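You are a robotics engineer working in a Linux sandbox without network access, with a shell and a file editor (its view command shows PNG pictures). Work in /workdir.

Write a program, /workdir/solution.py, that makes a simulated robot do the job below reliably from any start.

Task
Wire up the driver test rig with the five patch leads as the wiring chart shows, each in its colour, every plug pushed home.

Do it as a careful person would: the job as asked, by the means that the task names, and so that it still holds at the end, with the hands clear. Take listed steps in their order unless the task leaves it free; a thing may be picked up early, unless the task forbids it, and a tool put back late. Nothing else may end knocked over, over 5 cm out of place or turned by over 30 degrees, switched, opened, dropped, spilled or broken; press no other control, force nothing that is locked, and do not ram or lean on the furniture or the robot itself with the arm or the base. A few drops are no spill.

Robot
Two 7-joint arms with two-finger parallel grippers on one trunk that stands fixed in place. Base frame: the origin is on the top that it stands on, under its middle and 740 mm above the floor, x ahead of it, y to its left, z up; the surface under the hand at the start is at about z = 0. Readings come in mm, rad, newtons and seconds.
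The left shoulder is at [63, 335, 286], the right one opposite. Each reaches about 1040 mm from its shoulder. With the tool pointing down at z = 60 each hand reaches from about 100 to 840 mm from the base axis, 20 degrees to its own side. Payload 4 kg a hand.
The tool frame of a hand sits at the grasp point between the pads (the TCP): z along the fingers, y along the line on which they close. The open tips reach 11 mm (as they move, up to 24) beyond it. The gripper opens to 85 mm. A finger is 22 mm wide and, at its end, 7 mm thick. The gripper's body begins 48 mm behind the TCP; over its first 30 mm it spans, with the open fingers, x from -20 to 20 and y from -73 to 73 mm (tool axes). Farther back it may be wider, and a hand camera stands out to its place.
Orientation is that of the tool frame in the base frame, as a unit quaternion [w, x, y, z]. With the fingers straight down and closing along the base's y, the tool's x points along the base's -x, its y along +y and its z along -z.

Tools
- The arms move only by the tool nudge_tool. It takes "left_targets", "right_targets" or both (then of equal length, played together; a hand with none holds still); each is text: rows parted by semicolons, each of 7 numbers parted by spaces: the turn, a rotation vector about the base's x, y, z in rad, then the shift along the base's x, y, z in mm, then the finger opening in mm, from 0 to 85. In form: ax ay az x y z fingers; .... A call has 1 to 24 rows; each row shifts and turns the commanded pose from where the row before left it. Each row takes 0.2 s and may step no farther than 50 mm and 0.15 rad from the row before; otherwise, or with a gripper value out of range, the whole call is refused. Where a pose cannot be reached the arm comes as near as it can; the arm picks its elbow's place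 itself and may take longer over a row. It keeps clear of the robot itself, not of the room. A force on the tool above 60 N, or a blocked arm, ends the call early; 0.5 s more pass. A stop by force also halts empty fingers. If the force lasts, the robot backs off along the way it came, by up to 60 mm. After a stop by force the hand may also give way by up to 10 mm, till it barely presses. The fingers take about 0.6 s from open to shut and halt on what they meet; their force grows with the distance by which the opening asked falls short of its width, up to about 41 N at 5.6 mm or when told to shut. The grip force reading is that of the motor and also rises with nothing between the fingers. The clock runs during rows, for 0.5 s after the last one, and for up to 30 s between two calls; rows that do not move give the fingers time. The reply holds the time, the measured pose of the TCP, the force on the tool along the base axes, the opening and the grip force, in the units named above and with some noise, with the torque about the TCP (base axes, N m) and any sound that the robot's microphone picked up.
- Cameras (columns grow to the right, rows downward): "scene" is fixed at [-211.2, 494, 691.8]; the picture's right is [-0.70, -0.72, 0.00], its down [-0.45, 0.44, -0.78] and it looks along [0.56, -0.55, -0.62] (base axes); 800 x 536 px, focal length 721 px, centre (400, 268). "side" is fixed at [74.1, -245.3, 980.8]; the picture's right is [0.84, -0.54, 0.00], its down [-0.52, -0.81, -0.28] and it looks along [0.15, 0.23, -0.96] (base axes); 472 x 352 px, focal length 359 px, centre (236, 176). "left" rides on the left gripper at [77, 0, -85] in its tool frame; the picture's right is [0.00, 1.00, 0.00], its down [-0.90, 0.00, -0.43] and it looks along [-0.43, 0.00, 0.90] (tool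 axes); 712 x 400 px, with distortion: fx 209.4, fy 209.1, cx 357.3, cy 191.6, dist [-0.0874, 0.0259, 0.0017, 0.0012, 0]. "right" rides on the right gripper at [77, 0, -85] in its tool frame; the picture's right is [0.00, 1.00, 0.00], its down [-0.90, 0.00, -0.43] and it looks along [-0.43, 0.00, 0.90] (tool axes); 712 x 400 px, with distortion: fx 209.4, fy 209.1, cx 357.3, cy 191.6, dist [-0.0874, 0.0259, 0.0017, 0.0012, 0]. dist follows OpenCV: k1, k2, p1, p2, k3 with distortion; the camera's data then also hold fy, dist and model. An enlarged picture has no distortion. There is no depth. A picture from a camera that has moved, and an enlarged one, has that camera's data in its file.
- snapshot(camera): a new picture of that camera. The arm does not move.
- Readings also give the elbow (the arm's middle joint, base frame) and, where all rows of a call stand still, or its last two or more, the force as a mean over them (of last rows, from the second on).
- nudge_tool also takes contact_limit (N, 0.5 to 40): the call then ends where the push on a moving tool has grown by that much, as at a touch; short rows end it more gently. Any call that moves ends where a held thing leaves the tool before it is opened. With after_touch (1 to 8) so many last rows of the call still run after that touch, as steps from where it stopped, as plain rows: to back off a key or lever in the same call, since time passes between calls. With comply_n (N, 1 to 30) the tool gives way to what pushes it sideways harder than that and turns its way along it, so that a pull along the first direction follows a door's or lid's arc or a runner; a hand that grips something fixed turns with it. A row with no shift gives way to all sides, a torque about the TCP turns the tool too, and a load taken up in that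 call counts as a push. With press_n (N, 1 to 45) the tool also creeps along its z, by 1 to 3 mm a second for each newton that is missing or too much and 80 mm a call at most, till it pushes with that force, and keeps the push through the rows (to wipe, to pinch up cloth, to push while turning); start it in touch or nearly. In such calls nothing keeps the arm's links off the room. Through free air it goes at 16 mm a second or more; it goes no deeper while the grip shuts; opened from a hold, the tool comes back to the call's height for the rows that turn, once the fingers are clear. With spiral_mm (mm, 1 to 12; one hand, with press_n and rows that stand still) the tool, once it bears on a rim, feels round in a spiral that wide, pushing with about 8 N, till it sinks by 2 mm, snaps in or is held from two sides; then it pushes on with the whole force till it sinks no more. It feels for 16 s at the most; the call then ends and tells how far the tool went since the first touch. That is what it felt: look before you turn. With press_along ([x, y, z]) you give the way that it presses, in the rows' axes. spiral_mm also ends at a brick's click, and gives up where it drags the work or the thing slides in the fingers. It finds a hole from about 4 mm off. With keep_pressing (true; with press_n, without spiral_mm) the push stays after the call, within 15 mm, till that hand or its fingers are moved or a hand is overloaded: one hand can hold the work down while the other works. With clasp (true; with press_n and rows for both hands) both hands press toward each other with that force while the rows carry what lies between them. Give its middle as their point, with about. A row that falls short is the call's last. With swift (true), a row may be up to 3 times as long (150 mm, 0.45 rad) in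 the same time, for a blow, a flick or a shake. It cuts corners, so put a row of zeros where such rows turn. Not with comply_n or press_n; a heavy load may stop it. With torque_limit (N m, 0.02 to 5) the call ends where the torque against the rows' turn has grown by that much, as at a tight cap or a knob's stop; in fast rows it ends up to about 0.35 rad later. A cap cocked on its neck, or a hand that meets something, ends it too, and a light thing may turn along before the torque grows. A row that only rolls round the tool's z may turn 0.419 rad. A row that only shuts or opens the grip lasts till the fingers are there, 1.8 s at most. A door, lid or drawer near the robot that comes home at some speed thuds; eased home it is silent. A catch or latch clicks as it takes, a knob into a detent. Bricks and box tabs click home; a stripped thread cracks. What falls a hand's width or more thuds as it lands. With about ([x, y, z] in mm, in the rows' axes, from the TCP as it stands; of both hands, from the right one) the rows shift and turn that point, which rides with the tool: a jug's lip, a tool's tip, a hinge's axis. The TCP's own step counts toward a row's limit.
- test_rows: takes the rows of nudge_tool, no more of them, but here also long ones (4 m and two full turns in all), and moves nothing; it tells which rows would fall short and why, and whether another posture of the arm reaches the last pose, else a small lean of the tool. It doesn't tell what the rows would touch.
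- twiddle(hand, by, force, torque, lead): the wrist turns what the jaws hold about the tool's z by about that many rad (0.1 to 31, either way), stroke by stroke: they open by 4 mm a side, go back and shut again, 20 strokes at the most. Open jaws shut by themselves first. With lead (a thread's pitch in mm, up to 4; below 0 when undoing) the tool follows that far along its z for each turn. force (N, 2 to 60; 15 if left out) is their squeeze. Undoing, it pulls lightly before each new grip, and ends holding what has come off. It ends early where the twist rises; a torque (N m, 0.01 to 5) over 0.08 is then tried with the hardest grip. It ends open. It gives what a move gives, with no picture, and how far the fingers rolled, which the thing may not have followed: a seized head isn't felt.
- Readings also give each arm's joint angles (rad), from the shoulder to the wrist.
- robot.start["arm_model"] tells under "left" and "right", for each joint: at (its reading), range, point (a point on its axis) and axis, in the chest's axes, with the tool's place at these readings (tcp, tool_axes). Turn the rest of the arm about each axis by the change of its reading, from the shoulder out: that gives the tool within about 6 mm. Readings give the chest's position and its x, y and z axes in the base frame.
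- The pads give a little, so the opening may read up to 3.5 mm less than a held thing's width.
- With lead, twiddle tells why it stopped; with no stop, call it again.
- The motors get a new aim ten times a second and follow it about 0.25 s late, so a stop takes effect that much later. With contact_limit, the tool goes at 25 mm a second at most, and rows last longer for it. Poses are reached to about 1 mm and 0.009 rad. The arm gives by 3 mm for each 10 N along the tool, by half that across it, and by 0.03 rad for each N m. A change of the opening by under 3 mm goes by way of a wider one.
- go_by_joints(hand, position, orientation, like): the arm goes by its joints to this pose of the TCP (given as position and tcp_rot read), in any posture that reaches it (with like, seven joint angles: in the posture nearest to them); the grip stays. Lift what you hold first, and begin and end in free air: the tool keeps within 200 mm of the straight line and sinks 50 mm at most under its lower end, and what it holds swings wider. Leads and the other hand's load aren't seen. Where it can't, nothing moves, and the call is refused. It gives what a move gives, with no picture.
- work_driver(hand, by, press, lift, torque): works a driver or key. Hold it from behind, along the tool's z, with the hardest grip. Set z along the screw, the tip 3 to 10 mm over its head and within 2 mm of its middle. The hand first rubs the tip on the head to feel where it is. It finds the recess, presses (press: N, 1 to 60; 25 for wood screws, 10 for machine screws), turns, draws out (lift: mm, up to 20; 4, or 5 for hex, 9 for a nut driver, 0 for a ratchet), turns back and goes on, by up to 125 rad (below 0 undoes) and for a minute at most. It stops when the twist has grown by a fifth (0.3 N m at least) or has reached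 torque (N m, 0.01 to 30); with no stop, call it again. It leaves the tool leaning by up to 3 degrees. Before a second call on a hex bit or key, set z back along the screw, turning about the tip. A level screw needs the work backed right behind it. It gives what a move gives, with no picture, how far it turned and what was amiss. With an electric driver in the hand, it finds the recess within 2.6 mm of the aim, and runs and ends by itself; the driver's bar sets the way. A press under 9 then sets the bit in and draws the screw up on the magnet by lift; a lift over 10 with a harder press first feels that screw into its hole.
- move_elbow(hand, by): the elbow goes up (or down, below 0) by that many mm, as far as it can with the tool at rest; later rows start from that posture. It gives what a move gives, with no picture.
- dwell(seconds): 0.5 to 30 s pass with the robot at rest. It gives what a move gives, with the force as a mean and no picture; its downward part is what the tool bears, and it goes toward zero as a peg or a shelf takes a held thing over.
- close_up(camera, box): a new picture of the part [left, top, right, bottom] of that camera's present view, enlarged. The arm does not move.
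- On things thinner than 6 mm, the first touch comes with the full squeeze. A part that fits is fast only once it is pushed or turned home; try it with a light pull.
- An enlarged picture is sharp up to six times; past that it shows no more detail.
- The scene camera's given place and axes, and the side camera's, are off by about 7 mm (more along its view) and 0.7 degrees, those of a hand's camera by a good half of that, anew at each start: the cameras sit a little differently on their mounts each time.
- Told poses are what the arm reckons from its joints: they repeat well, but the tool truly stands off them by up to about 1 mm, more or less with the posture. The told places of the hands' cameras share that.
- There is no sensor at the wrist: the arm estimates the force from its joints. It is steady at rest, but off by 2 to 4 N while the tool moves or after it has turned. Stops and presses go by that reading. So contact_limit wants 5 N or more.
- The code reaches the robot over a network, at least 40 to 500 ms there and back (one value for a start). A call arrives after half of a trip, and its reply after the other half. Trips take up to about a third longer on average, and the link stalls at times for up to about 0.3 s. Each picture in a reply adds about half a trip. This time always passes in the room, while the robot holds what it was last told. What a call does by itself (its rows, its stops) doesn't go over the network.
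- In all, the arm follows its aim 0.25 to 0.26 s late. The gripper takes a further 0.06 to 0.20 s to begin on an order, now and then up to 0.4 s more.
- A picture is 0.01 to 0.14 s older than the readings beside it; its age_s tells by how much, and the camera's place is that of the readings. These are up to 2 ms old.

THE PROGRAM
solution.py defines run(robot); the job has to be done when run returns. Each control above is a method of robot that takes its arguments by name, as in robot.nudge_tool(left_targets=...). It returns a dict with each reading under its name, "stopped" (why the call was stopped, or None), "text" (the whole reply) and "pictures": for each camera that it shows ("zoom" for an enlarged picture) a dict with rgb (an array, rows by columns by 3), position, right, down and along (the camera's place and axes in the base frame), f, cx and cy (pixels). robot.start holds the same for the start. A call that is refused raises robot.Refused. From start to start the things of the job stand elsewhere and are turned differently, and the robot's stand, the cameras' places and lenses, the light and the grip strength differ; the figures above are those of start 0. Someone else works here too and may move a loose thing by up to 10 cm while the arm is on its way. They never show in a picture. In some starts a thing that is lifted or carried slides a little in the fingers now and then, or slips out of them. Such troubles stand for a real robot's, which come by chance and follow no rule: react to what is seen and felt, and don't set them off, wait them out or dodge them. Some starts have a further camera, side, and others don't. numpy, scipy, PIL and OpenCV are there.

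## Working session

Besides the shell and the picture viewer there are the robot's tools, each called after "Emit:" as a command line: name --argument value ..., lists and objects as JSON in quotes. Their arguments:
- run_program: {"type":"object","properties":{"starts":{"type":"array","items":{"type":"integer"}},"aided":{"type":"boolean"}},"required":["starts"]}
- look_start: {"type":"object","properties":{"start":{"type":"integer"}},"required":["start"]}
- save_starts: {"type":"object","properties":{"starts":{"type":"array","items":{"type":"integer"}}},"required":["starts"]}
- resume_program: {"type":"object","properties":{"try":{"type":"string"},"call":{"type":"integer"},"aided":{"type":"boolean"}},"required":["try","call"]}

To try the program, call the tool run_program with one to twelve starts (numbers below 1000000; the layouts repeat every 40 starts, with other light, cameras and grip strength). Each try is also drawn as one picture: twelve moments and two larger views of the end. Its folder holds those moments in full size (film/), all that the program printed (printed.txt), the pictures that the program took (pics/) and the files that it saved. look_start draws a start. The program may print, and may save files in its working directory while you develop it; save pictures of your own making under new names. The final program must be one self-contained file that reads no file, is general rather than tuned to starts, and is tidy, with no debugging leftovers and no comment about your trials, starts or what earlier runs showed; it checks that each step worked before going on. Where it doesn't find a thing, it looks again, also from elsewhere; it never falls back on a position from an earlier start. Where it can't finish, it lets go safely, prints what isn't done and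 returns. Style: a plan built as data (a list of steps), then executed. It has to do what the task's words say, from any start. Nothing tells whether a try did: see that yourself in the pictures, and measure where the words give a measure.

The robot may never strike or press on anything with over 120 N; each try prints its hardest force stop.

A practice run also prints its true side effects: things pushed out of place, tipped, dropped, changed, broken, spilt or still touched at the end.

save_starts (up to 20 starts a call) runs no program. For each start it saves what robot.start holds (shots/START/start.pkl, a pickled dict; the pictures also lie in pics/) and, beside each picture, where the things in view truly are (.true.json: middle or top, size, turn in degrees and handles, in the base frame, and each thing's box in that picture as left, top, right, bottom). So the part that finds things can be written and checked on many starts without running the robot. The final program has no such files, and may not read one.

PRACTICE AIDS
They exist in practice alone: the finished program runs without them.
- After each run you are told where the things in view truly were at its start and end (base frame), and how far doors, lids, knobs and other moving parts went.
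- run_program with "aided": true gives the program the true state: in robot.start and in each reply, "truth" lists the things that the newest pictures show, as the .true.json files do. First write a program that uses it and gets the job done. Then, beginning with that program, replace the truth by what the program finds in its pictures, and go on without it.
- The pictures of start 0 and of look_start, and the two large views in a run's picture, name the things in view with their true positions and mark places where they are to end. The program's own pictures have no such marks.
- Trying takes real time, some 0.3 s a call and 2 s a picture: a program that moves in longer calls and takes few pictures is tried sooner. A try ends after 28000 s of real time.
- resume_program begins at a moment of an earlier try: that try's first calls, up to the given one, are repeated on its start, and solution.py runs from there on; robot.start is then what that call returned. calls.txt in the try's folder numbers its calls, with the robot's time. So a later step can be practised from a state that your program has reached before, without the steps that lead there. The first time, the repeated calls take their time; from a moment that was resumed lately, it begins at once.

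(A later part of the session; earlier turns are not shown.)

```bash
cd /workdir; ls; wc -l src/*.py; cat src/h_job.py
```

```text
am.py
am2.py
build.py
co.py
dv.py
e1.py
e2.py
e3.py
e4.py
e5.py
en.py
hd.py
held_data.py
hv.py
kin.py
ld.py
lib0.py
lib1.py
mont.py
old
ov.py
pics
pu.py
rdn.py
runs
shots
solution.py
src
start0
t1.py
t10.py
t11.py
t12.py
t13.py
t14.py
t15.py
t16.py
t2.py
t3.py
t4.py
t5.py
t6.py
t7.py
t8.py
t9.py
tmp
top_data.py
tr.py
trk.py
trk2.py
   16 src/a_head.py
  107 src/b_geom.py
  183 src/c_rig.py
  188 src/d_bench.py
   64 src/e_held.py
  140 src/f_arms.py
  127 src/g_room.py
  470 src/h_job.py
   50 src/z_dbg.py
 1345 total


# ---------------------------------------------------------------- the job

VIEWPOINTS = ((275, 0, -4), (250, -170, -4), (330, 110, -14))    # x, y from the rig's middle, tilt


class Job:
    def __init__(self, robot):
        self.arm, self.idle_arm = Arm(robot, "left"), Arm(robot, "right")
        self.rig = self.room = self.chart = self.top = self.plugs = self.order = None
        self.filled = set()      # sockets whose plug snapped home
        self.watched = set()     # sockets whose look is checked against that after every step
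        self.doubtful = set()    # sockets that the fingers have to check
        self.outs = {}           # how far each socket's plug stood out at the last look
        self.pops = 0            # the sounds of a plug leaving its socket that are accounted for
        self.tried = []          # where the lead in work was gripped since a plug last went home

    def sockets_of(self, colour):
        return {index for index, shown in enumerate(self.chart) if shown == colour}

    def wired(self, colour):
        return self.chart is not None and self.sockets_of(colour) <= self.filled - self.doubtful

    def gate(self, index):
        """Where the cable leaves a plug that sits in this socket."""
        return self.rig.point(BARREL_FRONT - SLEEVE_END, self.rig.along[index])[:2]

    # ------------------------------------------------------------ getting ready

    def raise_idle_arm(self):
        self.idle_arm.jump(pose_at((520, -335), 620, 180, -60))

    def find_rig(self):
        for y, tilt in ((30, 8), (-90, 14), (80, 2)):
            self.arm.jump(pose_at((300, y), 300, 0, tilt))
            self.rig = find_driver([self.arm.look(box) for box in ((0, 0, 400, 226), (312, 0, 712, 226))])
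            if self.rig is not None:
                return
        raise Trouble("the driver box was not found")

    def measure_sockets(self):
        """Find where the hand's camera sits, and the sockets as this arm reckons them."""
        arm, rough = self.arm, self.rig
        near, middle = min(120, 90 - rough.origin[1]), min(0, 70 - rough.origin[1])
        for back in (0.0, 20.0, -15.0):
            arm.move(pose_at(rough.point(10 + back, middle), 250, 0, 40), grip=OPEN, settle=2)
            outline = FingerOutline(arm.look((222, 190, 492, 342)), arm.gap)
            if not outline.place_camera():
                continue
            views = []
            for before, along, height, tilt in ((40, middle, 230, 18), (80, near, 135, 22), (80, near - 200, 135, 22)):
                arm.move(pose_at(rough.point(before + back, along), height, 0, tilt), settle=3)
                reach = 300 if height > 200 else 230
                for ends in ((along - reach, along + 30), (along - 30, along + reach)):
                    corners = [rough.point(0, np.clip(end, -305, 305), z) for end in ends for z in (0, 72)]
                    views.append(arm.look(arm.box_round(corners)))
            self.rig = measure_rig(views, rough, outline)
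            note("survey", self.rig and self.rig.origin, arm.mount.shift, np.degrees(arm.mount.turn))  # DBG
            if self.rig is not None:
                self.room = Room(arm, self.rig)
                return
        raise Trouble("the ten sockets were not found")

    def read_wiring(self):
        for before, along, tilt in ((10, -24, 48), (-10, -50, 53), (30, 0, 50)):
            self.arm.move(pose_at(self.rig.point(before, min(along, 70 - self.rig.origin[1])), 250, 0, tilt), settle=1)
            left, top, right, bottom = self.arm.box_round([self.rig.point(-250, end, 185) for end in (-250, 210)])
            self.chart = read_chart(self.arm.look((left, top - 60, right, bottom + 60)))
            if self.chart is not None:
                return
        raise Trouble("the wiring chart could not be read")

    # ------------------------------------------------------------ looking at the leads

    def overview(self, viewpoint=VIEWPOINTS[0]):
        """Look down on the whole bench and on the plugs in their sockets."""
        arm, rig = self.arm, self.rig
        x, sideways, tilt = viewpoint
        pose, here = pose_at((x, min(rig.origin[1], 40.0) + sideways), 300, 0, tilt), arm.pose
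        try:
            arm.move(pose_at(here, max(here[2], 170), *here[3:]), pose, settle=1)
        except Trouble as trouble:
            note("overview", trouble)  # DBG
            arm.jump(pose)
        arm.fingers(OPEN)
        joints = arm.reading("joint angles")
        if abs(joints[2]) > 0.6 or joints[1] < 0 or abs(joints[4]) > 1.0:
            arm.jump(pose)
        views = [arm.look(box) for box in ((0, 0, 400, 226), (312, 0, 712, 226))]
        tag("over", 2, rig=rig, filled=self.filled, shift=arm.mount.shift, turn=arm.mount.turn)  # DBG
        middle = rig.origin[:2]
        self.top = TopView(views, (20, middle[1] - 580), middle + (0, 435), 1.0, self.room.on_bench)
        self.plugs = {colour: self.top.plugs(colour) for colour in COLOURS}
        self.check_sockets(TopView(views, middle - (150, 320), middle + (0, 320), 0.7, self.room.on_bench, rig.origin[2]))

    def check_sockets(self, seats):
        """Doubt a socket where a plug is missing or hangs loose, and all of them if one was heard to come out."""
        self.outs = {index: seats.stand_out(self.chart[index], self.rig.socket(index), self.rig.yaw) for index in range(SOCKET_COUNT)}
        self.doubtful |= {index for index in self.watched if (self.outs[index] < math.inf) != (index in self.filled)}
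        if self.arm.heard.count("pop") > self.pops:
            self.doubtful |= self.filled
        self.pops = self.arm.heard.count("pop")
        if self.doubtful: note("DOUBT", self.doubtful, self.outs)  # DBG

    def loose_plugs(self, colour):
        """The plugs of that colour that lie on the bench."""
        seated = [self.rig.socket(index) - 10 * self.rig.inward for index in self.sockets_of(colour) & self.filled]
        plugs = [plug for plug in self.plugs[colour] if all(distance(plug.place, place) > 40 for place in seated)]
        return plugs[:2 - len(seated)]

    def choose_order(self):
        """Leads go first that lie on top, and whose cable will then cover the fewest other plugs."""
        places = {colour: [self.rig.local(plug.place) for plug in self.loose_plugs(colour)] for colour in COLOURS}
        above = {colour: self.top.lying_on(colour) for colour in COLOURS}
        self.order = []
        while len(self.order) < len(COLOURS):
            waiting = [colour for colour in COLOURS if colour not in self.order]

            def harm(colour):
                low, high = sorted(self.rig.along[list(self.sockets_of(colour))])
                covered = sum(before < 200 and low - 40 < along < high + 40
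                              for name in waiting if name != colour for before, along in places[name])
                nearest = min((before for before, _ in places[colour]), default=400)
                return 3 * len(above[colour] & set(waiting)) + covered + nearest / 150
            self.order.append(min(waiting, key=harm))
        note("order", self.order, {k: v for k, v in above.items() if v})  # DBG

    # ------------------------------------------------------------ choosing

    def setbacks(self, places, within=15):
        return sum(distance(places, earlier) < within for earlier in self.tried)

    def open_sockets(self, colour, hold):
        """The empty sockets of that colour that a plug so held can be brought into."""
        return [index for index in sorted(self.sockets_of(colour) - self.filled) if self.room.aim_pose(hold, index) is not None]

    def best_grasp(self, pieces):
        """The easiest way to grip one of these pieces, with all that counts against it as its cost."""
        options = []
        for piece in pieces:
            doubt = 2.0 * self.setbacks(piece.place) + 4 * max(0.0, 1.1 - piece.score)
            for grasp in sorted(self.room.grasps(piece), key=lambda grasp: grasp.cost)[:6]:
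                grasp.cost += finger_room(self.top, grasp)[0] + doubt
                if grasp.firm:
                    grasp.cost += abs(grasp.pose[3]) / 250 + 2.0 * (not self.open_sockets(piece.colour, usual_hold(grasp.pose[4])))
                options.append(grasp)
        return min(options, key=lambda grasp: grasp.cost, default=None)

    def choose_grasp(self, colour):
        """A loose plug if one can be had, else the cable of a loose lead; None if the lead has to come out again."""
        for viewpoint in VIEWPOINTS[1:]:
            if not self.loose_plugs(colour):
                self.overview(viewpoint)
        grasp = self.best_grasp(self.loose_plugs(colour))
        note("choose", colour, [(p.place, p.yaw, p.score) for p in self.loose_plugs(colour)], grasp and grasp.cost)  # DBG
        if self.sockets_of(colour) & self.filled:
            return grasp if grasp is not None and grasp.cost < 8 and len(self.tried) < 5 else None
        if grasp is None or grasp.cost > 6:
            cable = self.best_grasp(self.top.cables(colour)[:40])
            grasp = min(filter(None, (grasp, cable)), key=lambda grasp: grasp.cost + 2 * (grasp is cable), default=None)
        if grasp is None:
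            raise Trouble("no part of it can be gripped")
        return grasp

    def crowding(self, spots, radius, colour):
        """What speaks against laying a plug on these spots: other leads there, and above all their loose plugs."""
        plugs = [plug for name in COLOURS if name != colour for plug in self.loose_plugs(name)]
        return 12 * self.top.clutter(spots, radius, colour) + sum(1.5 * ramp(distance(spots, plug.place), 2 * radius, radius) for plug in plugs)

    def landing(self, colour, goal):
        """The cost and the place of the best spot for the free end of a lead whose held end goes to the goal."""
        spots = self.room.spots
        costs = (4 * (1 - self.room.ease(spots, bearing(spots - goal), 35, 35)) + self.crowding(spots, 45, colour)
                 + np.maximum(np.abs(distance(spots, goal) - 205) - 40, 0) / 8 + 100 * ~self.room.hang_pose(spots)[1])
        return costs.min(), spots[costs.argmin()]

    def resting_pose(self, grasp):
        """The pose that lays what is gripped on a free spot, where it is easy to take up again."""
        spots, piece = self.room.spots, grasp.piece
        for index in self.sockets_of(piece.colour) & self.filled:
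            spots = spots[distance(spots, self.gate(index)) < TETHER]
        crowding = self.crowding(spots, 35, piece.colour) + 0.7 * self.setbacks(spots, 45)
        options = []
        for turn in range(-150, 151, 30):
            poses = shifted(grip_pose(spots, grasp.pose[3] + turn, grasp.pose[4]), 2 * UP)
            yaw = (piece.yaw + turn + 70) % 360 - 70
            costs = (6 * (1 - self.room.ease(spots, yaw, 18, 20)) + crowding + distance(spots, self.arm.place) / 400
                     + abs(turn) / 300 + abs(yaw - 45) / 300)
            allowed = self.room.allows(poses)
            options += zip(costs[allowed], poses[allowed])
        if not options:
            raise Trouble(f"there is no room to lay the {piece.colour} lead down")
        return min(options, key=lambda option: option[0])[1]

    # ------------------------------------------------------------ handling

    def close_on(self, pose, opening, gaps):
        """Lower the open fingers to this pose and shut them on something of that width."""
        arm = self.arm
        arm.move(drawn_back(pose, 80), drawn_back(pose, 23), grip=opening, step=35, settle=3)
        if arm.slide(pose[:3] - arm.place, step=5, contact_limit=8):
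            note("descent stopped", arm.place - pose[:3])  # DBG
            if arm.place[2] > pose[2] + 4:
                raise Trouble("the fingers landed on something")
            arm.slide(0.5 * UP)
        arm.fingers(0.0)
        note("grip", pose, opening, "gap", arm.gap)  # DBG
        return gaps[0] < arm.gap < gaps[1]

    def pick_up(self, grasp):
        """Look at the piece from close by and grip it where it then lies."""
        arm, seen = self.arm, grasp.piece
        hover = drawn_back(grasp.pose)
        hover = self.room.first_allowed(np.array([shifted(hover, 25 * heading(hover[3])), hover]))[0]
        arm.move(shifted(hover, 55 * UP), hover, settle=3)
        top = TopView([arm.look((200, 50, 514, 226))], seen.place - 100, seen.place + 100, 0.5, self.room.on_bench)
        tag("hover", grasp=grasp.pose)  # DBG
        pieces, period = (top.plugs(seen.colour), 360) if seen.kind == "plug" else (top.cables(seen.colour), 180)
        near = [piece for piece in pieces if distance(piece.place, seen.place) < 15 and (piece.yaw - seen.yaw + 20) % period < 40]
        if not near:
            raise Trouble(f"the {seen.kind} is not where it was seen")
        piece = min(near, key=lambda piece: distance(piece.place, seen.place))
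        grasp = min(self.room.grasps(piece), key=lambda new: np.abs(new.pose - grasp.pose)[3:].sum(), default=None)
        if grasp is None or abs(grasp.pose[3] - hover[3]) > 30:
            raise Trouble(f"the {seen.kind} lies out of reach")
        cost, opening, slide = finger_room(top, grasp)
        note("grasp", piece, "cost", cost, "firm", grasp.firm)  # DBG
        if not self.close_on(shifted(grasp.pose, slide * heading(grasp.pose[3])), opening, GAPS[piece.kind]):
            raise Trouble(f"the fingers did not close on the {seen.kind} alone")
        grasp.firm &= arm.place[2] < grasp.pose[2] + 2
        return grasp, hold_of(piece, arm.pose)

    def grip_seated(self, index, out):
        """Grip the plug that stands that far out of a socket; tells whether one was there."""
        pose = self.room.aim_pose(usual_hold(), index, out - PIN_LENGTH)
        self.arm.move(shifted(drawn_back(pose), 55 * UP - 20 * self.rig.inward))
        return self.close_on(pose, 26, GAPS["seated plug"])

    def settle_doubt(self, index):
        """Feel whether there is a plug in this socket, and push it home."""
        note("FEEL", index)  # DBG
        self.doubtful.discard(index)
        self.watched.discard(index)
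        out = self.outs[index]
        if not self.grip_seated(index, np.clip(out, 3.0, 10.0) if out < math.inf else 3.0):
            self.filled.discard(index)
        elif self.push_home(index, usual_hold(), self.arm.heard.count("snap"), (14, 18)):
            self.filled.add(index)
        elif index not in self.filled:
            self.carry(*self.pull_out(index))

    def pull_out(self, index):
        """Draw the gripped plug out of its socket. It slides in the fingers as it comes, so the grip is not firm."""
        note("PULL", index)  # DBG
        self.filled.discard(index)
        self.arm.slide(-(PIN_LENGTH + 26) * self.rig.inward, step=4, settle=2)
        self.pops = self.arm.heard.count("pop")
        return Grasp(Piece("plug", self.chart[index], self.arm.place[:2], self.rig.yaw), self.arm.pose, False, 0.0), usual_hold()

    def lifted(self):
        """Two poses that take the hand off the bench and away from the boxes."""
        here = self.arm.pose
        out = -max(0.0, 90 - self.rig.local(here)[0]) * self.rig.inward
        return shifted(drawn_back(here, 35), 0.3 * out), shifted(drawn_back(here, 35), out + 35 * UP)

    def lower_to(self, goal):
        self.arm.move(pose_at(goal, CARRY_HEIGHT, *goal[3:]), goal, step=28, settle=3)

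    def let_go(self):
        """Open the fingers and draw them straight back, if they are down among the leads."""
        arm = self.arm
        if arm.grip == 0:
            arm.fingers(max(24.0, arm.gap + 6))
        if arm.place[2] < CARRY_HEIGHT:
            out = -max(0.0, 45 - self.rig.local(arm.place)[0]) * self.rig.inward
            arm.slide(-20 * arm.tool[:, 2] + 0.2 * out, step=20)
            arm.slide(-70 * arm.tool[:, 2] + 0.8 * out, step=40, settle=1)

    def depth(self, index, hold):
        """How far the held plug's pin is in the socket."""
        return (self.arm.place + self.arm.tool @ hold.tip - self.rig.socket(index)) @ self.rig.inward

    def push_home(self, index, hold, snaps, forces=(14, 20, 27)):
        """Push harder and harder until one more snap is heard, and ease off again."""
        arm, inward = self.arm, self.rig.inward
        for force in forces:
            way = max(PIN_LENGTH - self.depth(index, hold), 0) + (force + arm.reading("force") @ inward) / STIFFNESS
            arm.slide(way * inward, step=3, settle=2, contact_limit=force + 8)
            note("push", force, "depth", self.depth(index, hold), arm.reading("force"), arm.state.get("heard"), bool(arm.state["stopped"]))  # DBG
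            if arm.heard.count("snap") > snaps:
                break
        for _ in range(3):
            if abs(arm.reading("force") @ inward) > 2.5:
                arm.slide(arm.reading("force") @ inward / STIFFNESS * inward, step=4, settle=2)
        return arm.heard.count("snap") > snaps

    def check_hold(self, hold):
        """See how the plug sits in the fingers now."""
        arm = self.arm
        if arm.gap < GAPS["plug"][0]:
            raise Trouble("the plug has slipped out of the fingers")
        view = arm.look(arm.box_round(arm.place + np.array([(42, 0, 22), (-52, 0, 22), (-40, 0, 5)]) @ arm.tool.T))
        tag("aim", 1, hold=hold, rig=self.rig, shift=arm.mount.shift, turn=arm.mount.turn)  # DBG
        return see_hold(view, hold) or hold

    def enter(self, index, hold, rise):
        """Put the pin's tip into the socket, and lever a plug that has pitched in the fingers straight there."""
        arm, inward = self.arm, self.rig.inward
        near = self.room.aim_pose(hold, index, 5.0)
        if near is None:
            raise Trouble("the plug has slid too far in the fingers")
        near = drawn_back(near, rise)
        arm.move(near, step=8, settle=3)
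        arm.slide(near[:3] - arm.place, settle=1)
        arm.slide(14 * inward, step=3, contact_limit=12)
        note("enter", index, "rise", rise, "roll", near[5], "depth", self.depth(index, hold), arm.reading("force"), "gap", arm.gap)  # DBG
        if abs(hold.pitch) > 4 and self.depth(index, hold) > 1.5:
            arm.slide(arm.tool @ (hold.tip - hold.pitched(0.0).tip), step=2, settle=2)
            hold = hold.pitched(0.0)
            note("lever", self.depth(index, hold), arm.reading("force"), "gap", arm.gap)  # DBG
            arm.slide(max(9 - self.depth(index, hold), 1) * inward, step=3, contact_limit=10)
            note("levered", self.depth(index, hold), arm.reading("force"), "gap", arm.gap)  # DBG
        return hold

    def plug_into(self, index, gripped):
        """Bring the plug before its socket, feel the pin in and push until the plug snaps home."""
        arm, inward, snaps = self.arm, self.rig.inward, self.arm.heard.count("snap")
        self.lower_to(self.room.first_allowed(np.array([self.room.aim_pose(gripped, index, by) for by in (45, 30, 14)]))[0])
        self.watched.add(index)
        for rise in (0.0, 2.5, -2.5, 5.0, -5.0):
            hold = self.enter(index, self.check_hold(gripped), rise)
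            if self.depth(index, hold) > 3.5:
                break
            arm.slide(-(self.depth(index, hold) + 14) * inward, settle=3)
        else:
            raise Trouble("the pin missed the socket")
        if not self.push_home(index, hold, snaps):
            self.pull_out(index)
            raise Trouble("the plug did not snap home")
        self.filled.add(index)
        self.tried = []

    def put_down(self, goal):
        note("put down", goal)  # DBG
        if self.arm.place[2] < CARRY_HEIGHT - 10:
            self.arm.move(*self.lifted(), step=28)
        self.lower_to(goal)

    def give_up(self, grasp):
        """Lay down what is still in the fingers, on a good spot if the arm gets there."""
        self.arm.slide(np.zeros(3), settle=3)
        if self.arm.gap > GAPS["cable"][0]:
            try:
                self.put_down(self.resting_pose(grasp))
            except Trouble:
                self.arm.slide((32 - self.arm.place[2]) * UP, contact_limit=8)

    def carry(self, grasp, hold):
        """Bring a gripped plug into a socket, or else to a better place.

        A loose lead is first lifted till it hangs free, so that it comes to lie on top of the others.
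        Its right socket is better filled first: the hand then turns the other plug without twisting the cable.
        """
        colour = grasp.piece.colour
        sockets = self.open_sockets(colour, hold) if grasp.firm else []
        rest = None if sockets else self.resting_pose(grasp)
        goals = {index: self.gate(index) for index in sockets} or {None: rest[:2]}
        index, way = next(iter(goals)), self.lifted()
        loose = not self.sockets_of(colour) & self.filled
        if loose:
            landings = {index: self.landing(colour, goal) for index, goal in goals.items()}
            index = min(landings, key=lambda index: landings[index][0] + 1.5 * (index == min(self.sockets_of(colour))))
            way += (self.room.hang_pose(landings[index][1])[0],)
            note("landing", index, landings[index], "hang", way[-1])  # DBG
        try:
            self.arm.move(*way, step=28, settle=3 * loose)
            if sockets:
                self.plug_into(index, hold)
            else:
                self.put_down(rest)
        except Trouble as trouble:
            note("holding", trouble, self.arm.gap, self.arm.pose)  # DBG
            self.give_up(grasp)
            raise

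    def advance(self, colour):
        """Do the next thing that this lead needs."""
        for index in self.sockets_of(colour) & self.doubtful:
            return self.settle_doubt(index)
        grasp = self.choose_grasp(colour)
        if grasp is not None:
            self.tried.append(grasp.piece.place)
            return self.carry(*self.pick_up(grasp))
        index, self.tried = min(self.sockets_of(colour) & self.filled), []
        if self.grip_seated(index, 0.0):
            return self.carry(*self.pull_out(index))
        self.filled.discard(index)

    def wire(self, colour):
        """Go on with a lead until both its plugs have snapped home and are seen in their sockets."""
        self.tried = []
        for _ in range(10):
            if self.wired(colour):
                return
            try:
                self.advance(colour)
            except Trouble as trouble:
                note("TROUBLE", trouble)  # DBG
                print(f"The {colour} lead: {trouble}.")
            self.let_go()
            self.overview()

    def withdraw(self):
        """Set down whatever is still held, let go and lift the hand."""
        arm = self.arm
        if self.room is None:
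            return
        if arm.grip == 0 and arm.gap > GAPS["cable"][0] and arm.place[2] > CARRY_HEIGHT:
            arm.slide(-max(0.0, 90 - self.rig.local(arm.place)[0]) * self.rig.inward)
            arm.slide((32 - arm.place[2]) * UP, contact_limit=8)
        self.let_go()


# ---------------------------------------------------------------- the plan

ROUNDS = 3    # later rounds do nothing unless a lead was left unfinished or has been disturbed


@dataclass
class Step:
    name: str
    action: object
    arguments: tuple = ()


def survey_plan():
    return [Step("raising the right arm", Job.raise_idle_arm),
            Step("finding the rig", Job.find_rig),
            Step("measuring the sockets", Job.measure_sockets),
            Step("reading the chart", Job.read_wiring),
            Step("looking for the leads", Job.overview),
            Step("choosing their order", Job.choose_order)]


def wiring_plan(order):
    return [Step(f"wiring the {colour} lead", Job.wire, (colour,)) for colour in ROUNDS * order]


def execute(job, plan):
    """Run the steps in their order; tells whether all of them went through."""
    for step in plan:
        try:
            step.action(job, *step.arguments)
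        except Exception as error:
            import traceback; note("STOP", traceback.format_exc())  # DBG
            print(f"Stopped while {step.name}: {error}.")
            return False
    return True


def run(robot):
    robot = Recorder(robot)  # DBG
    job = Job(robot)
    if not (execute(job, survey_plan()) and execute(job, wiring_plan(job.order))):
        execute(job, [Step("letting go", Job.withdraw)])
    print(len(job.filled), [w for w in job.arm.heard.split() if w != "snap"])  # DBG
    robot.save()  # DBG
    missing = [colour for colour in COLOURS if not job.wired(colour)]
    print(f"Not wired: {', '.join(missing)}." if missing else "All five leads are wired.")
```

```bash
cd /workdir; cat src/a_head.py src/b_geom.py src/f_arms.py src/z_dbg.py; cat build.py
```

```text
"""Wire up the driver test rig: five patch leads, ten plugs, as the wiring chart shows.

Units are mm and degrees, in the base frame. The left arm does the work; the right one is raised
out of its way. A pose is (x, y, z, yaw, tilt, roll): the fingers point down, a held plug's pin
points along the heading yaw, and the fingertips lean forward by tilt and to the left by roll.
Yaw is not wrapped, so it also tells which way round the wrist has turned.
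"""
import itertools
import math
from dataclasses import dataclass

import cv2
import numpy as np
from scipy import ndimage, optimize
from scipy.spatial.transform import Rotation


# ---------------------------------------------------------------- geometry and pictures

UP = np.array([0.0, 0.0, 1.0])
FINGERS_DOWN = np.diag([-1.0, 1.0, -1.0])


def heading(yaw):
    return np.stack([np.cos(np.radians(yaw)), np.sin(np.radians(yaw)), np.zeros(np.shape(yaw))], -1)


def bearing(vector):
    return np.degrees(np.arctan2(vector[..., 1], vector[..., 0]))


def wrap(angle):
    return (angle + 180.0) % 360.0 - 180.0


def distance(one, other):
    """How far apart places lie on the bench."""
    return np.linalg.norm(np.asarray(one)[..., :2] - np.asarray(other)[..., :2], axis=-1)


def pose_at(place, z, yaw, tilt=0.0, roll=0.0):
    place = np.asarray(place, float)
    return np.stack(np.broadcast_arrays(place[..., 0], place[..., 1], z, yaw, tilt, roll), -1)


def attitude(pose):
    """The tool's axes in a pose, as the columns of a matrix."""
    angles = np.asarray(pose)[..., [3, 5, 4]] * [1, 1, -1]
    matrices = Rotation.from_euler("ZXY", angles.reshape(-1, 3), degrees=True).as_matrix()
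    return matrices.reshape(angles.shape + (3,)) @ FINGERS_DOWN


def shifted(pose, shift):
    return pose + np.concatenate([shift, np.zeros_like(shift)], -1)


def from_quaternion(q):
    return Rotation.from_quat([q[1], q[2], q[3], q[0]]).as_matrix()


def lookup(image, uv):
    """The image's values at these (column, row) places; NaN outside it."""
    uv = np.asarray(uv, np.float32)
    flat = uv.reshape(-1, 2)
    count = len(flat)
    padded = np.resize(flat, (-(-count // 1024), 1024, 2))
    found = cv2.remap(image, padded, None, cv2.INTER_LINEAR, borderValue=(np.nan,) * 4)
    return found.reshape(-1, *image.shape[2:])[:count].reshape(uv.shape[:-1] + image.shape[2:])


def plane_grid(origin, across, down, columns, rows):
    """Points of a plane, laid out like the pixels of a picture."""
    return (np.asarray(origin, float) + np.arange(columns)[None, :, None] * np.asarray(across)
            + np.arange(rows)[:, None, None] * np.asarray(down))


class Mount:
    """Where a hand's camera sits in the tool frame: as told, and as corrected from pictures."""

    def __init__(self, start, hand):
        picture, tool = start["pictures"][hand], from_quaternion(start[hand + "_tcp_rot"])
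        self.place = tool.T @ (np.array(picture["position"]) - start[hand + "_position"])
        self.axes = tool.T @ np.array([picture["right"], picture["down"], picture["along"]]).T
        self.shift, self.turn = np.zeros(3), np.zeros(3)


class View:
    """An enlarged picture of a hand's camera, with the tool's pose when it was taken."""

    def __init__(self, picture, mount):
        self.mount = mount
        self.rgb = picture["rgb"].astype(np.float32)
        self.log = np.log(self.rgb + 6.0)
        self.f, self.centre = picture["f"], np.array([picture["cx"], picture["cy"]])
        self.tool = np.array([picture["right"], picture["down"], picture["along"]]).T @ mount.axes.T
        self.tcp = np.array(picture["position"]) - self.tool @ mount.place

    def camera(self):
        """The camera's place and axes in the tool frame."""
        return self.mount.place + self.mount.shift, self.mount.axes @ Rotation.from_rotvec(self.mount.turn).as_matrix()

    def project_tool(self, points):
        place, axes = self.camera()
        local = (points - place) @ axes
        return self.centre + self.f * local[..., :2] / np.maximum(local[..., 2:], 1e-3)

    def project(self, points):
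        return self.project_tool((points - self.tcp) @ self.tool)

    def eye(self):
        return self.tcp + self.tool @ self.camera()[0]

    def rays(self, uv):
        flat = (np.asarray(uv, float) - self.centre) / self.f
        return np.concatenate([flat, np.ones_like(flat[..., :1])], -1) @ (self.tool @ self.camera()[1]).T

    def on_plane(self, uv, point, normal):
        rays, eye = self.rays(uv), self.eye()
        return eye + rays * (np.dot(point - eye, normal) / (rays @ normal))[..., None]

    def sample(self, points):
        return lookup(self.log, self.project(points))



# ---------------------------------------------------------------- the arms

SHOULDERS = {"left": np.array([60.0, 330.0, 286.0]), "right": np.array([60.0, -330.0, 286.0])}
UPPER_ARM, FOREARM = 421.0, 314.0
WRIST_LENGTH = 309.5     # from the wrist's centre to the TCP
TIP_REACH = 24.3         # from the TCP to the tips of nearly shut fingers
STIFFNESS = 1.6          # N for each mm that the tool gives way across its axis
OPEN = 85.0
# The nearly shut hand with its camera and wrist, as balls (x, y, z, radius) in the tool frame.
HAND = np.array([(x * ahead, y * aside, z, radius) for ahead in (1, -1) for aside in (1, -1) for x, y, z, radius in (
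    (9, 17, 20, 2), (14, 33, -27, 6), (8, 46, -45, 6), (12, 56, -62, 8), (0, 10, -110, 38), (0, 0, -200, 48), (0, 0, -300, 50))]
    + [(80, y, -95, 25) for y in (-35, 0, 35)], float)


class Trouble(Exception):
    """A step did not work out."""


class Arm:
    """One arm's moves and pictures, in terms of poses."""

    def __init__(self, robot, hand):
        self.robot, self.hand, self.state = robot, hand, robot.start
        self.shoulder, self.mount = SHOULDERS[hand], Mount(robot.start, hand)
        self.yaw, self.grip, self.heard = 0.0, OPEN, ""

    def reading(self, name):
        return np.array(self.state[f"{self.hand}_{name}"], float)

    @property
    def place(self):
        return self.reading("position")

    @property
    def tool(self):
        return from_quaternion(self.reading("tcp_rot"))

    @property
    def gap(self):
        return float(self.reading("finger_gap"))

    @property
    def pose(self):
        yaw, roll, dip = Rotation.from_matrix(self.tool @ FINGERS_DOWN).as_euler("ZXY", degrees=True)
        return np.array([*self.place, self.yaw + wrap(yaw - self.yaw), -dip, roll])

    def wrist(self, pose):
        """Where the wrist's centre is, from the shoulder."""
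        return pose[..., :3] - WRIST_LENGTH * attitude(pose)[..., 2] - self.shoulder

    def wrist_turn(self, pose):
        """How far the tool is turned from the arm's own plane; 180 is the middle of the joint's range."""
        return pose[..., 3] - bearing(self.wrist(pose))

    @staticmethod
    def least_radius(height):
        """How far out the wrist must be at this height above the shoulder, or the elbow would swing over."""
        return 30 + np.sqrt(np.maximum(FOREARM ** 2 - (height - UPPER_ARM) ** 2, 0))

    def call(self, control, **arguments):
        try:
            reply = getattr(self.robot, control)(**arguments)
        except self.robot.Refused as refusal:
            raise Trouble(f"the robot refused: {refusal}") from None
        self.heard += f"{reply.get('heard', '')} "
        return reply

    def drive(self, control, **arguments):
        self.state = self.call(control, **arguments)
        self.yaw = self.pose[3]

    def play(self, rows, **options):
        """Run rows of (turn, shift); tells whether the robot stopped them."""
        lines = [" ".join(f"{value:.4f}" for value in (*turn, *shift, self.grip)) for turn, shift in rows]
        for first in range(0, len(lines), 24):
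            self.drive("nudge_tool", **{self.hand + "_targets": "; ".join(lines[first:first + 24])}, **options)
            if self.state["stopped"]:
                return True
        return False

    def move(self, *poses, grip=None, step=45.0, settle=0):
        """Go through these poses in free air, keeping the wrist off the arm's own shoulder."""
        path = [self.pose]
        for pose in poses:
            change = pose - path[-1]
            count = math.ceil(max(np.linalg.norm(change[:3]) / step, np.linalg.norm(change[3:]) / 7.0, 1))
            path += list(np.linspace(path[-1], pose, count + 1)[1:])
        path = np.array(path)
        wrist = self.wrist(path)
        radius = distance(wrist, np.zeros(2))
        lack = np.maximum(275.0, self.least_radius(wrist[:, 2]) + 5) - radius
        lack -= np.linspace(max(lack[0], 0), max(lack[-1], 0), len(path))
        path[:, :2] += wrist[:, :2] * (np.maximum(lack, 0) / radius)[:, None]
        rows = []
        for before, after in zip(path, path[1:]):
            turn = Rotation.from_matrix(attitude(after) @ attitude(before).T).as_rotvec()
            parts = math.ceil(max(np.linalg.norm(turn) / 0.145, np.linalg.norm((after - before)[:3]) / 49.0, 1))
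            rows += [(turn / parts, (after - before)[:3] / parts)] * parts
        self.grip = self.grip if grip is None else grip
        if self.play(rows + [(np.zeros(3), np.zeros(3))] * settle):
            raise Trouble(f"the arm was stopped: {self.state['stopped']}")
        miss = self.pose - path[-1]
        if np.linalg.norm(miss[:3]) > 8 or np.abs(miss[3:]).max() > 4:
            note("short", miss, self.reading("force"), self.reading("joint angles"), path[-1])  # DBG
            raise Trouble("the arm fell short of its pose")

    def slide(self, shift, step=10.0, settle=0, **options):
        """Shift the tool in a straight line from where it was last sent; tells whether it was stopped."""
        count = math.ceil(max(np.linalg.norm(shift) / step, 1))
        return self.play([(np.zeros(3), shift / count)] * count + [(np.zeros(3), np.zeros(3))] * settle, **options)

    def fingers(self, grip):
        self.grip = grip
        self.slide(np.zeros(3), settle=2)

    def jump(self, pose):
        """Go to a pose by the joints, into the plain posture with the elbow up."""
        swing, turn = -math.radians(bearing(self.wrist(pose))), math.radians(180 - self.wrist_turn(pose))
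        like = [swing, 0.25, 0.0, 1.6, 0.0, 1.3, float(np.clip(turn, -2.6, 2.6))]
        x, y, z, w = Rotation.from_matrix(attitude(pose)).as_quat().tolist()
        self.drive("go_by_joints", hand=self.hand, position=pose[:3].tolist(), orientation=[w, x, y, z], like=like)
        self.yaw = pose[3]
        if np.linalg.norm(self.place - pose[:3]) > 10:
            raise Trouble(f"the {self.hand} arm did not get to its place")

    def look(self, box):
        reply = self.call("close_up", camera=self.hand, box=[int(round(edge)) for edge in box])
        return View(reply["pictures"]["zoom"], self.mount)

    def box_round(self, points, margin=4.0):
        """The part of the hand camera's picture that shows these points."""
        lens = self.robot.start["pictures"][self.hand]
        local = ((np.asarray(points) - self.place) @ self.tool - self.mount.place - self.mount.shift) @ self.mount.axes
        flat = local[:, :2] / local[:, 2:]
        square = np.sum(flat ** 2, axis=1, keepdims=True)
        uv = [lens["cx"], lens["cy"]] + lens["f"] * flat * (1 + lens["dist"][0] * square + lens["dist"][1] * square ** 2)
        size = np.array(lens["rgb"].shape[1::-1])
        return [*np.clip(uv.min(0) - margin, 0, size - 20), *np.clip(uv.max(0) + margin, 20, size)]


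import pickle, copy, time
np.set_printoptions(precision=1, suppress=True, linewidth=250, legacy="1.25")
LOG = []
REC = []


class Recorder:
    def __init__(self, robot):
        self.r, self.start, self.Refused, self.last, self.n = robot, robot.start, robot.Refused, robot.start, 0
        REC.append(self)

    def __getattr__(self, name):
        def call(**k):
            r = getattr(self.r, name)(**k)
            self.n += 1
            if "left_position" in r:
                self.last = r
            LOG.append([name, "", k, r, self.last, {"call": self.n}])
            return r
        return call

    def save(self):
        for e in LOG:
            for p in (e[3].get("pictures") or {}).values():
                if p["rgb"].ndim == 3:
                    p["rgb"] = cv2.imencode(".png", p["rgb"])[1]
        pickle.dump({"start": self.start, "log": LOG}, open("log.pkl", "wb"))


def tag(name, count=1, **info):
    for e in LOG[-count:]:
        e[1] = name
        e[5].update({k: (dict(vars(v)) if hasattr(v, "__dataclass_fields__") else v) for k, v in copy.deepcopy(info).items()})


def short(x):
    if hasattr(x, "__dataclass_fields__"):
        return "(" + " ".join(short(v) for v in vars(x).values()) + ")"
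    if isinstance(x, (list, tuple)):
        return "[" + " ".join(short(v) for v in x) + "]"
    if isinstance(x, (float, np.floating)):
        return "%.2f" % x if abs(x) < 10 else "%.1f" % x
    return " ".join(str(x).split())


def note(*a):
    with open("notes.txt", "a") as f:
        f.write("%d t%.0f " % (REC[0].n, REC[0].last["time"]) + " ".join(short(x) for x in a) + "\n")
import glob,sys,re
final=len(sys.argv)>1 and sys.argv[1]=='final'
s=''.join(open(f).read() for f in sorted(glob.glob('/workdir/src/*.py')) if not(final and 'z_dbg' in f))
if final: s=''.join(l for l in s.splitlines(True) if '# DBG' not in l)
open(sys.argv[2] if len(sys.argv)>2 else '/workdir/solution.py','w').write(s)
compile(s,'s','exec')
```

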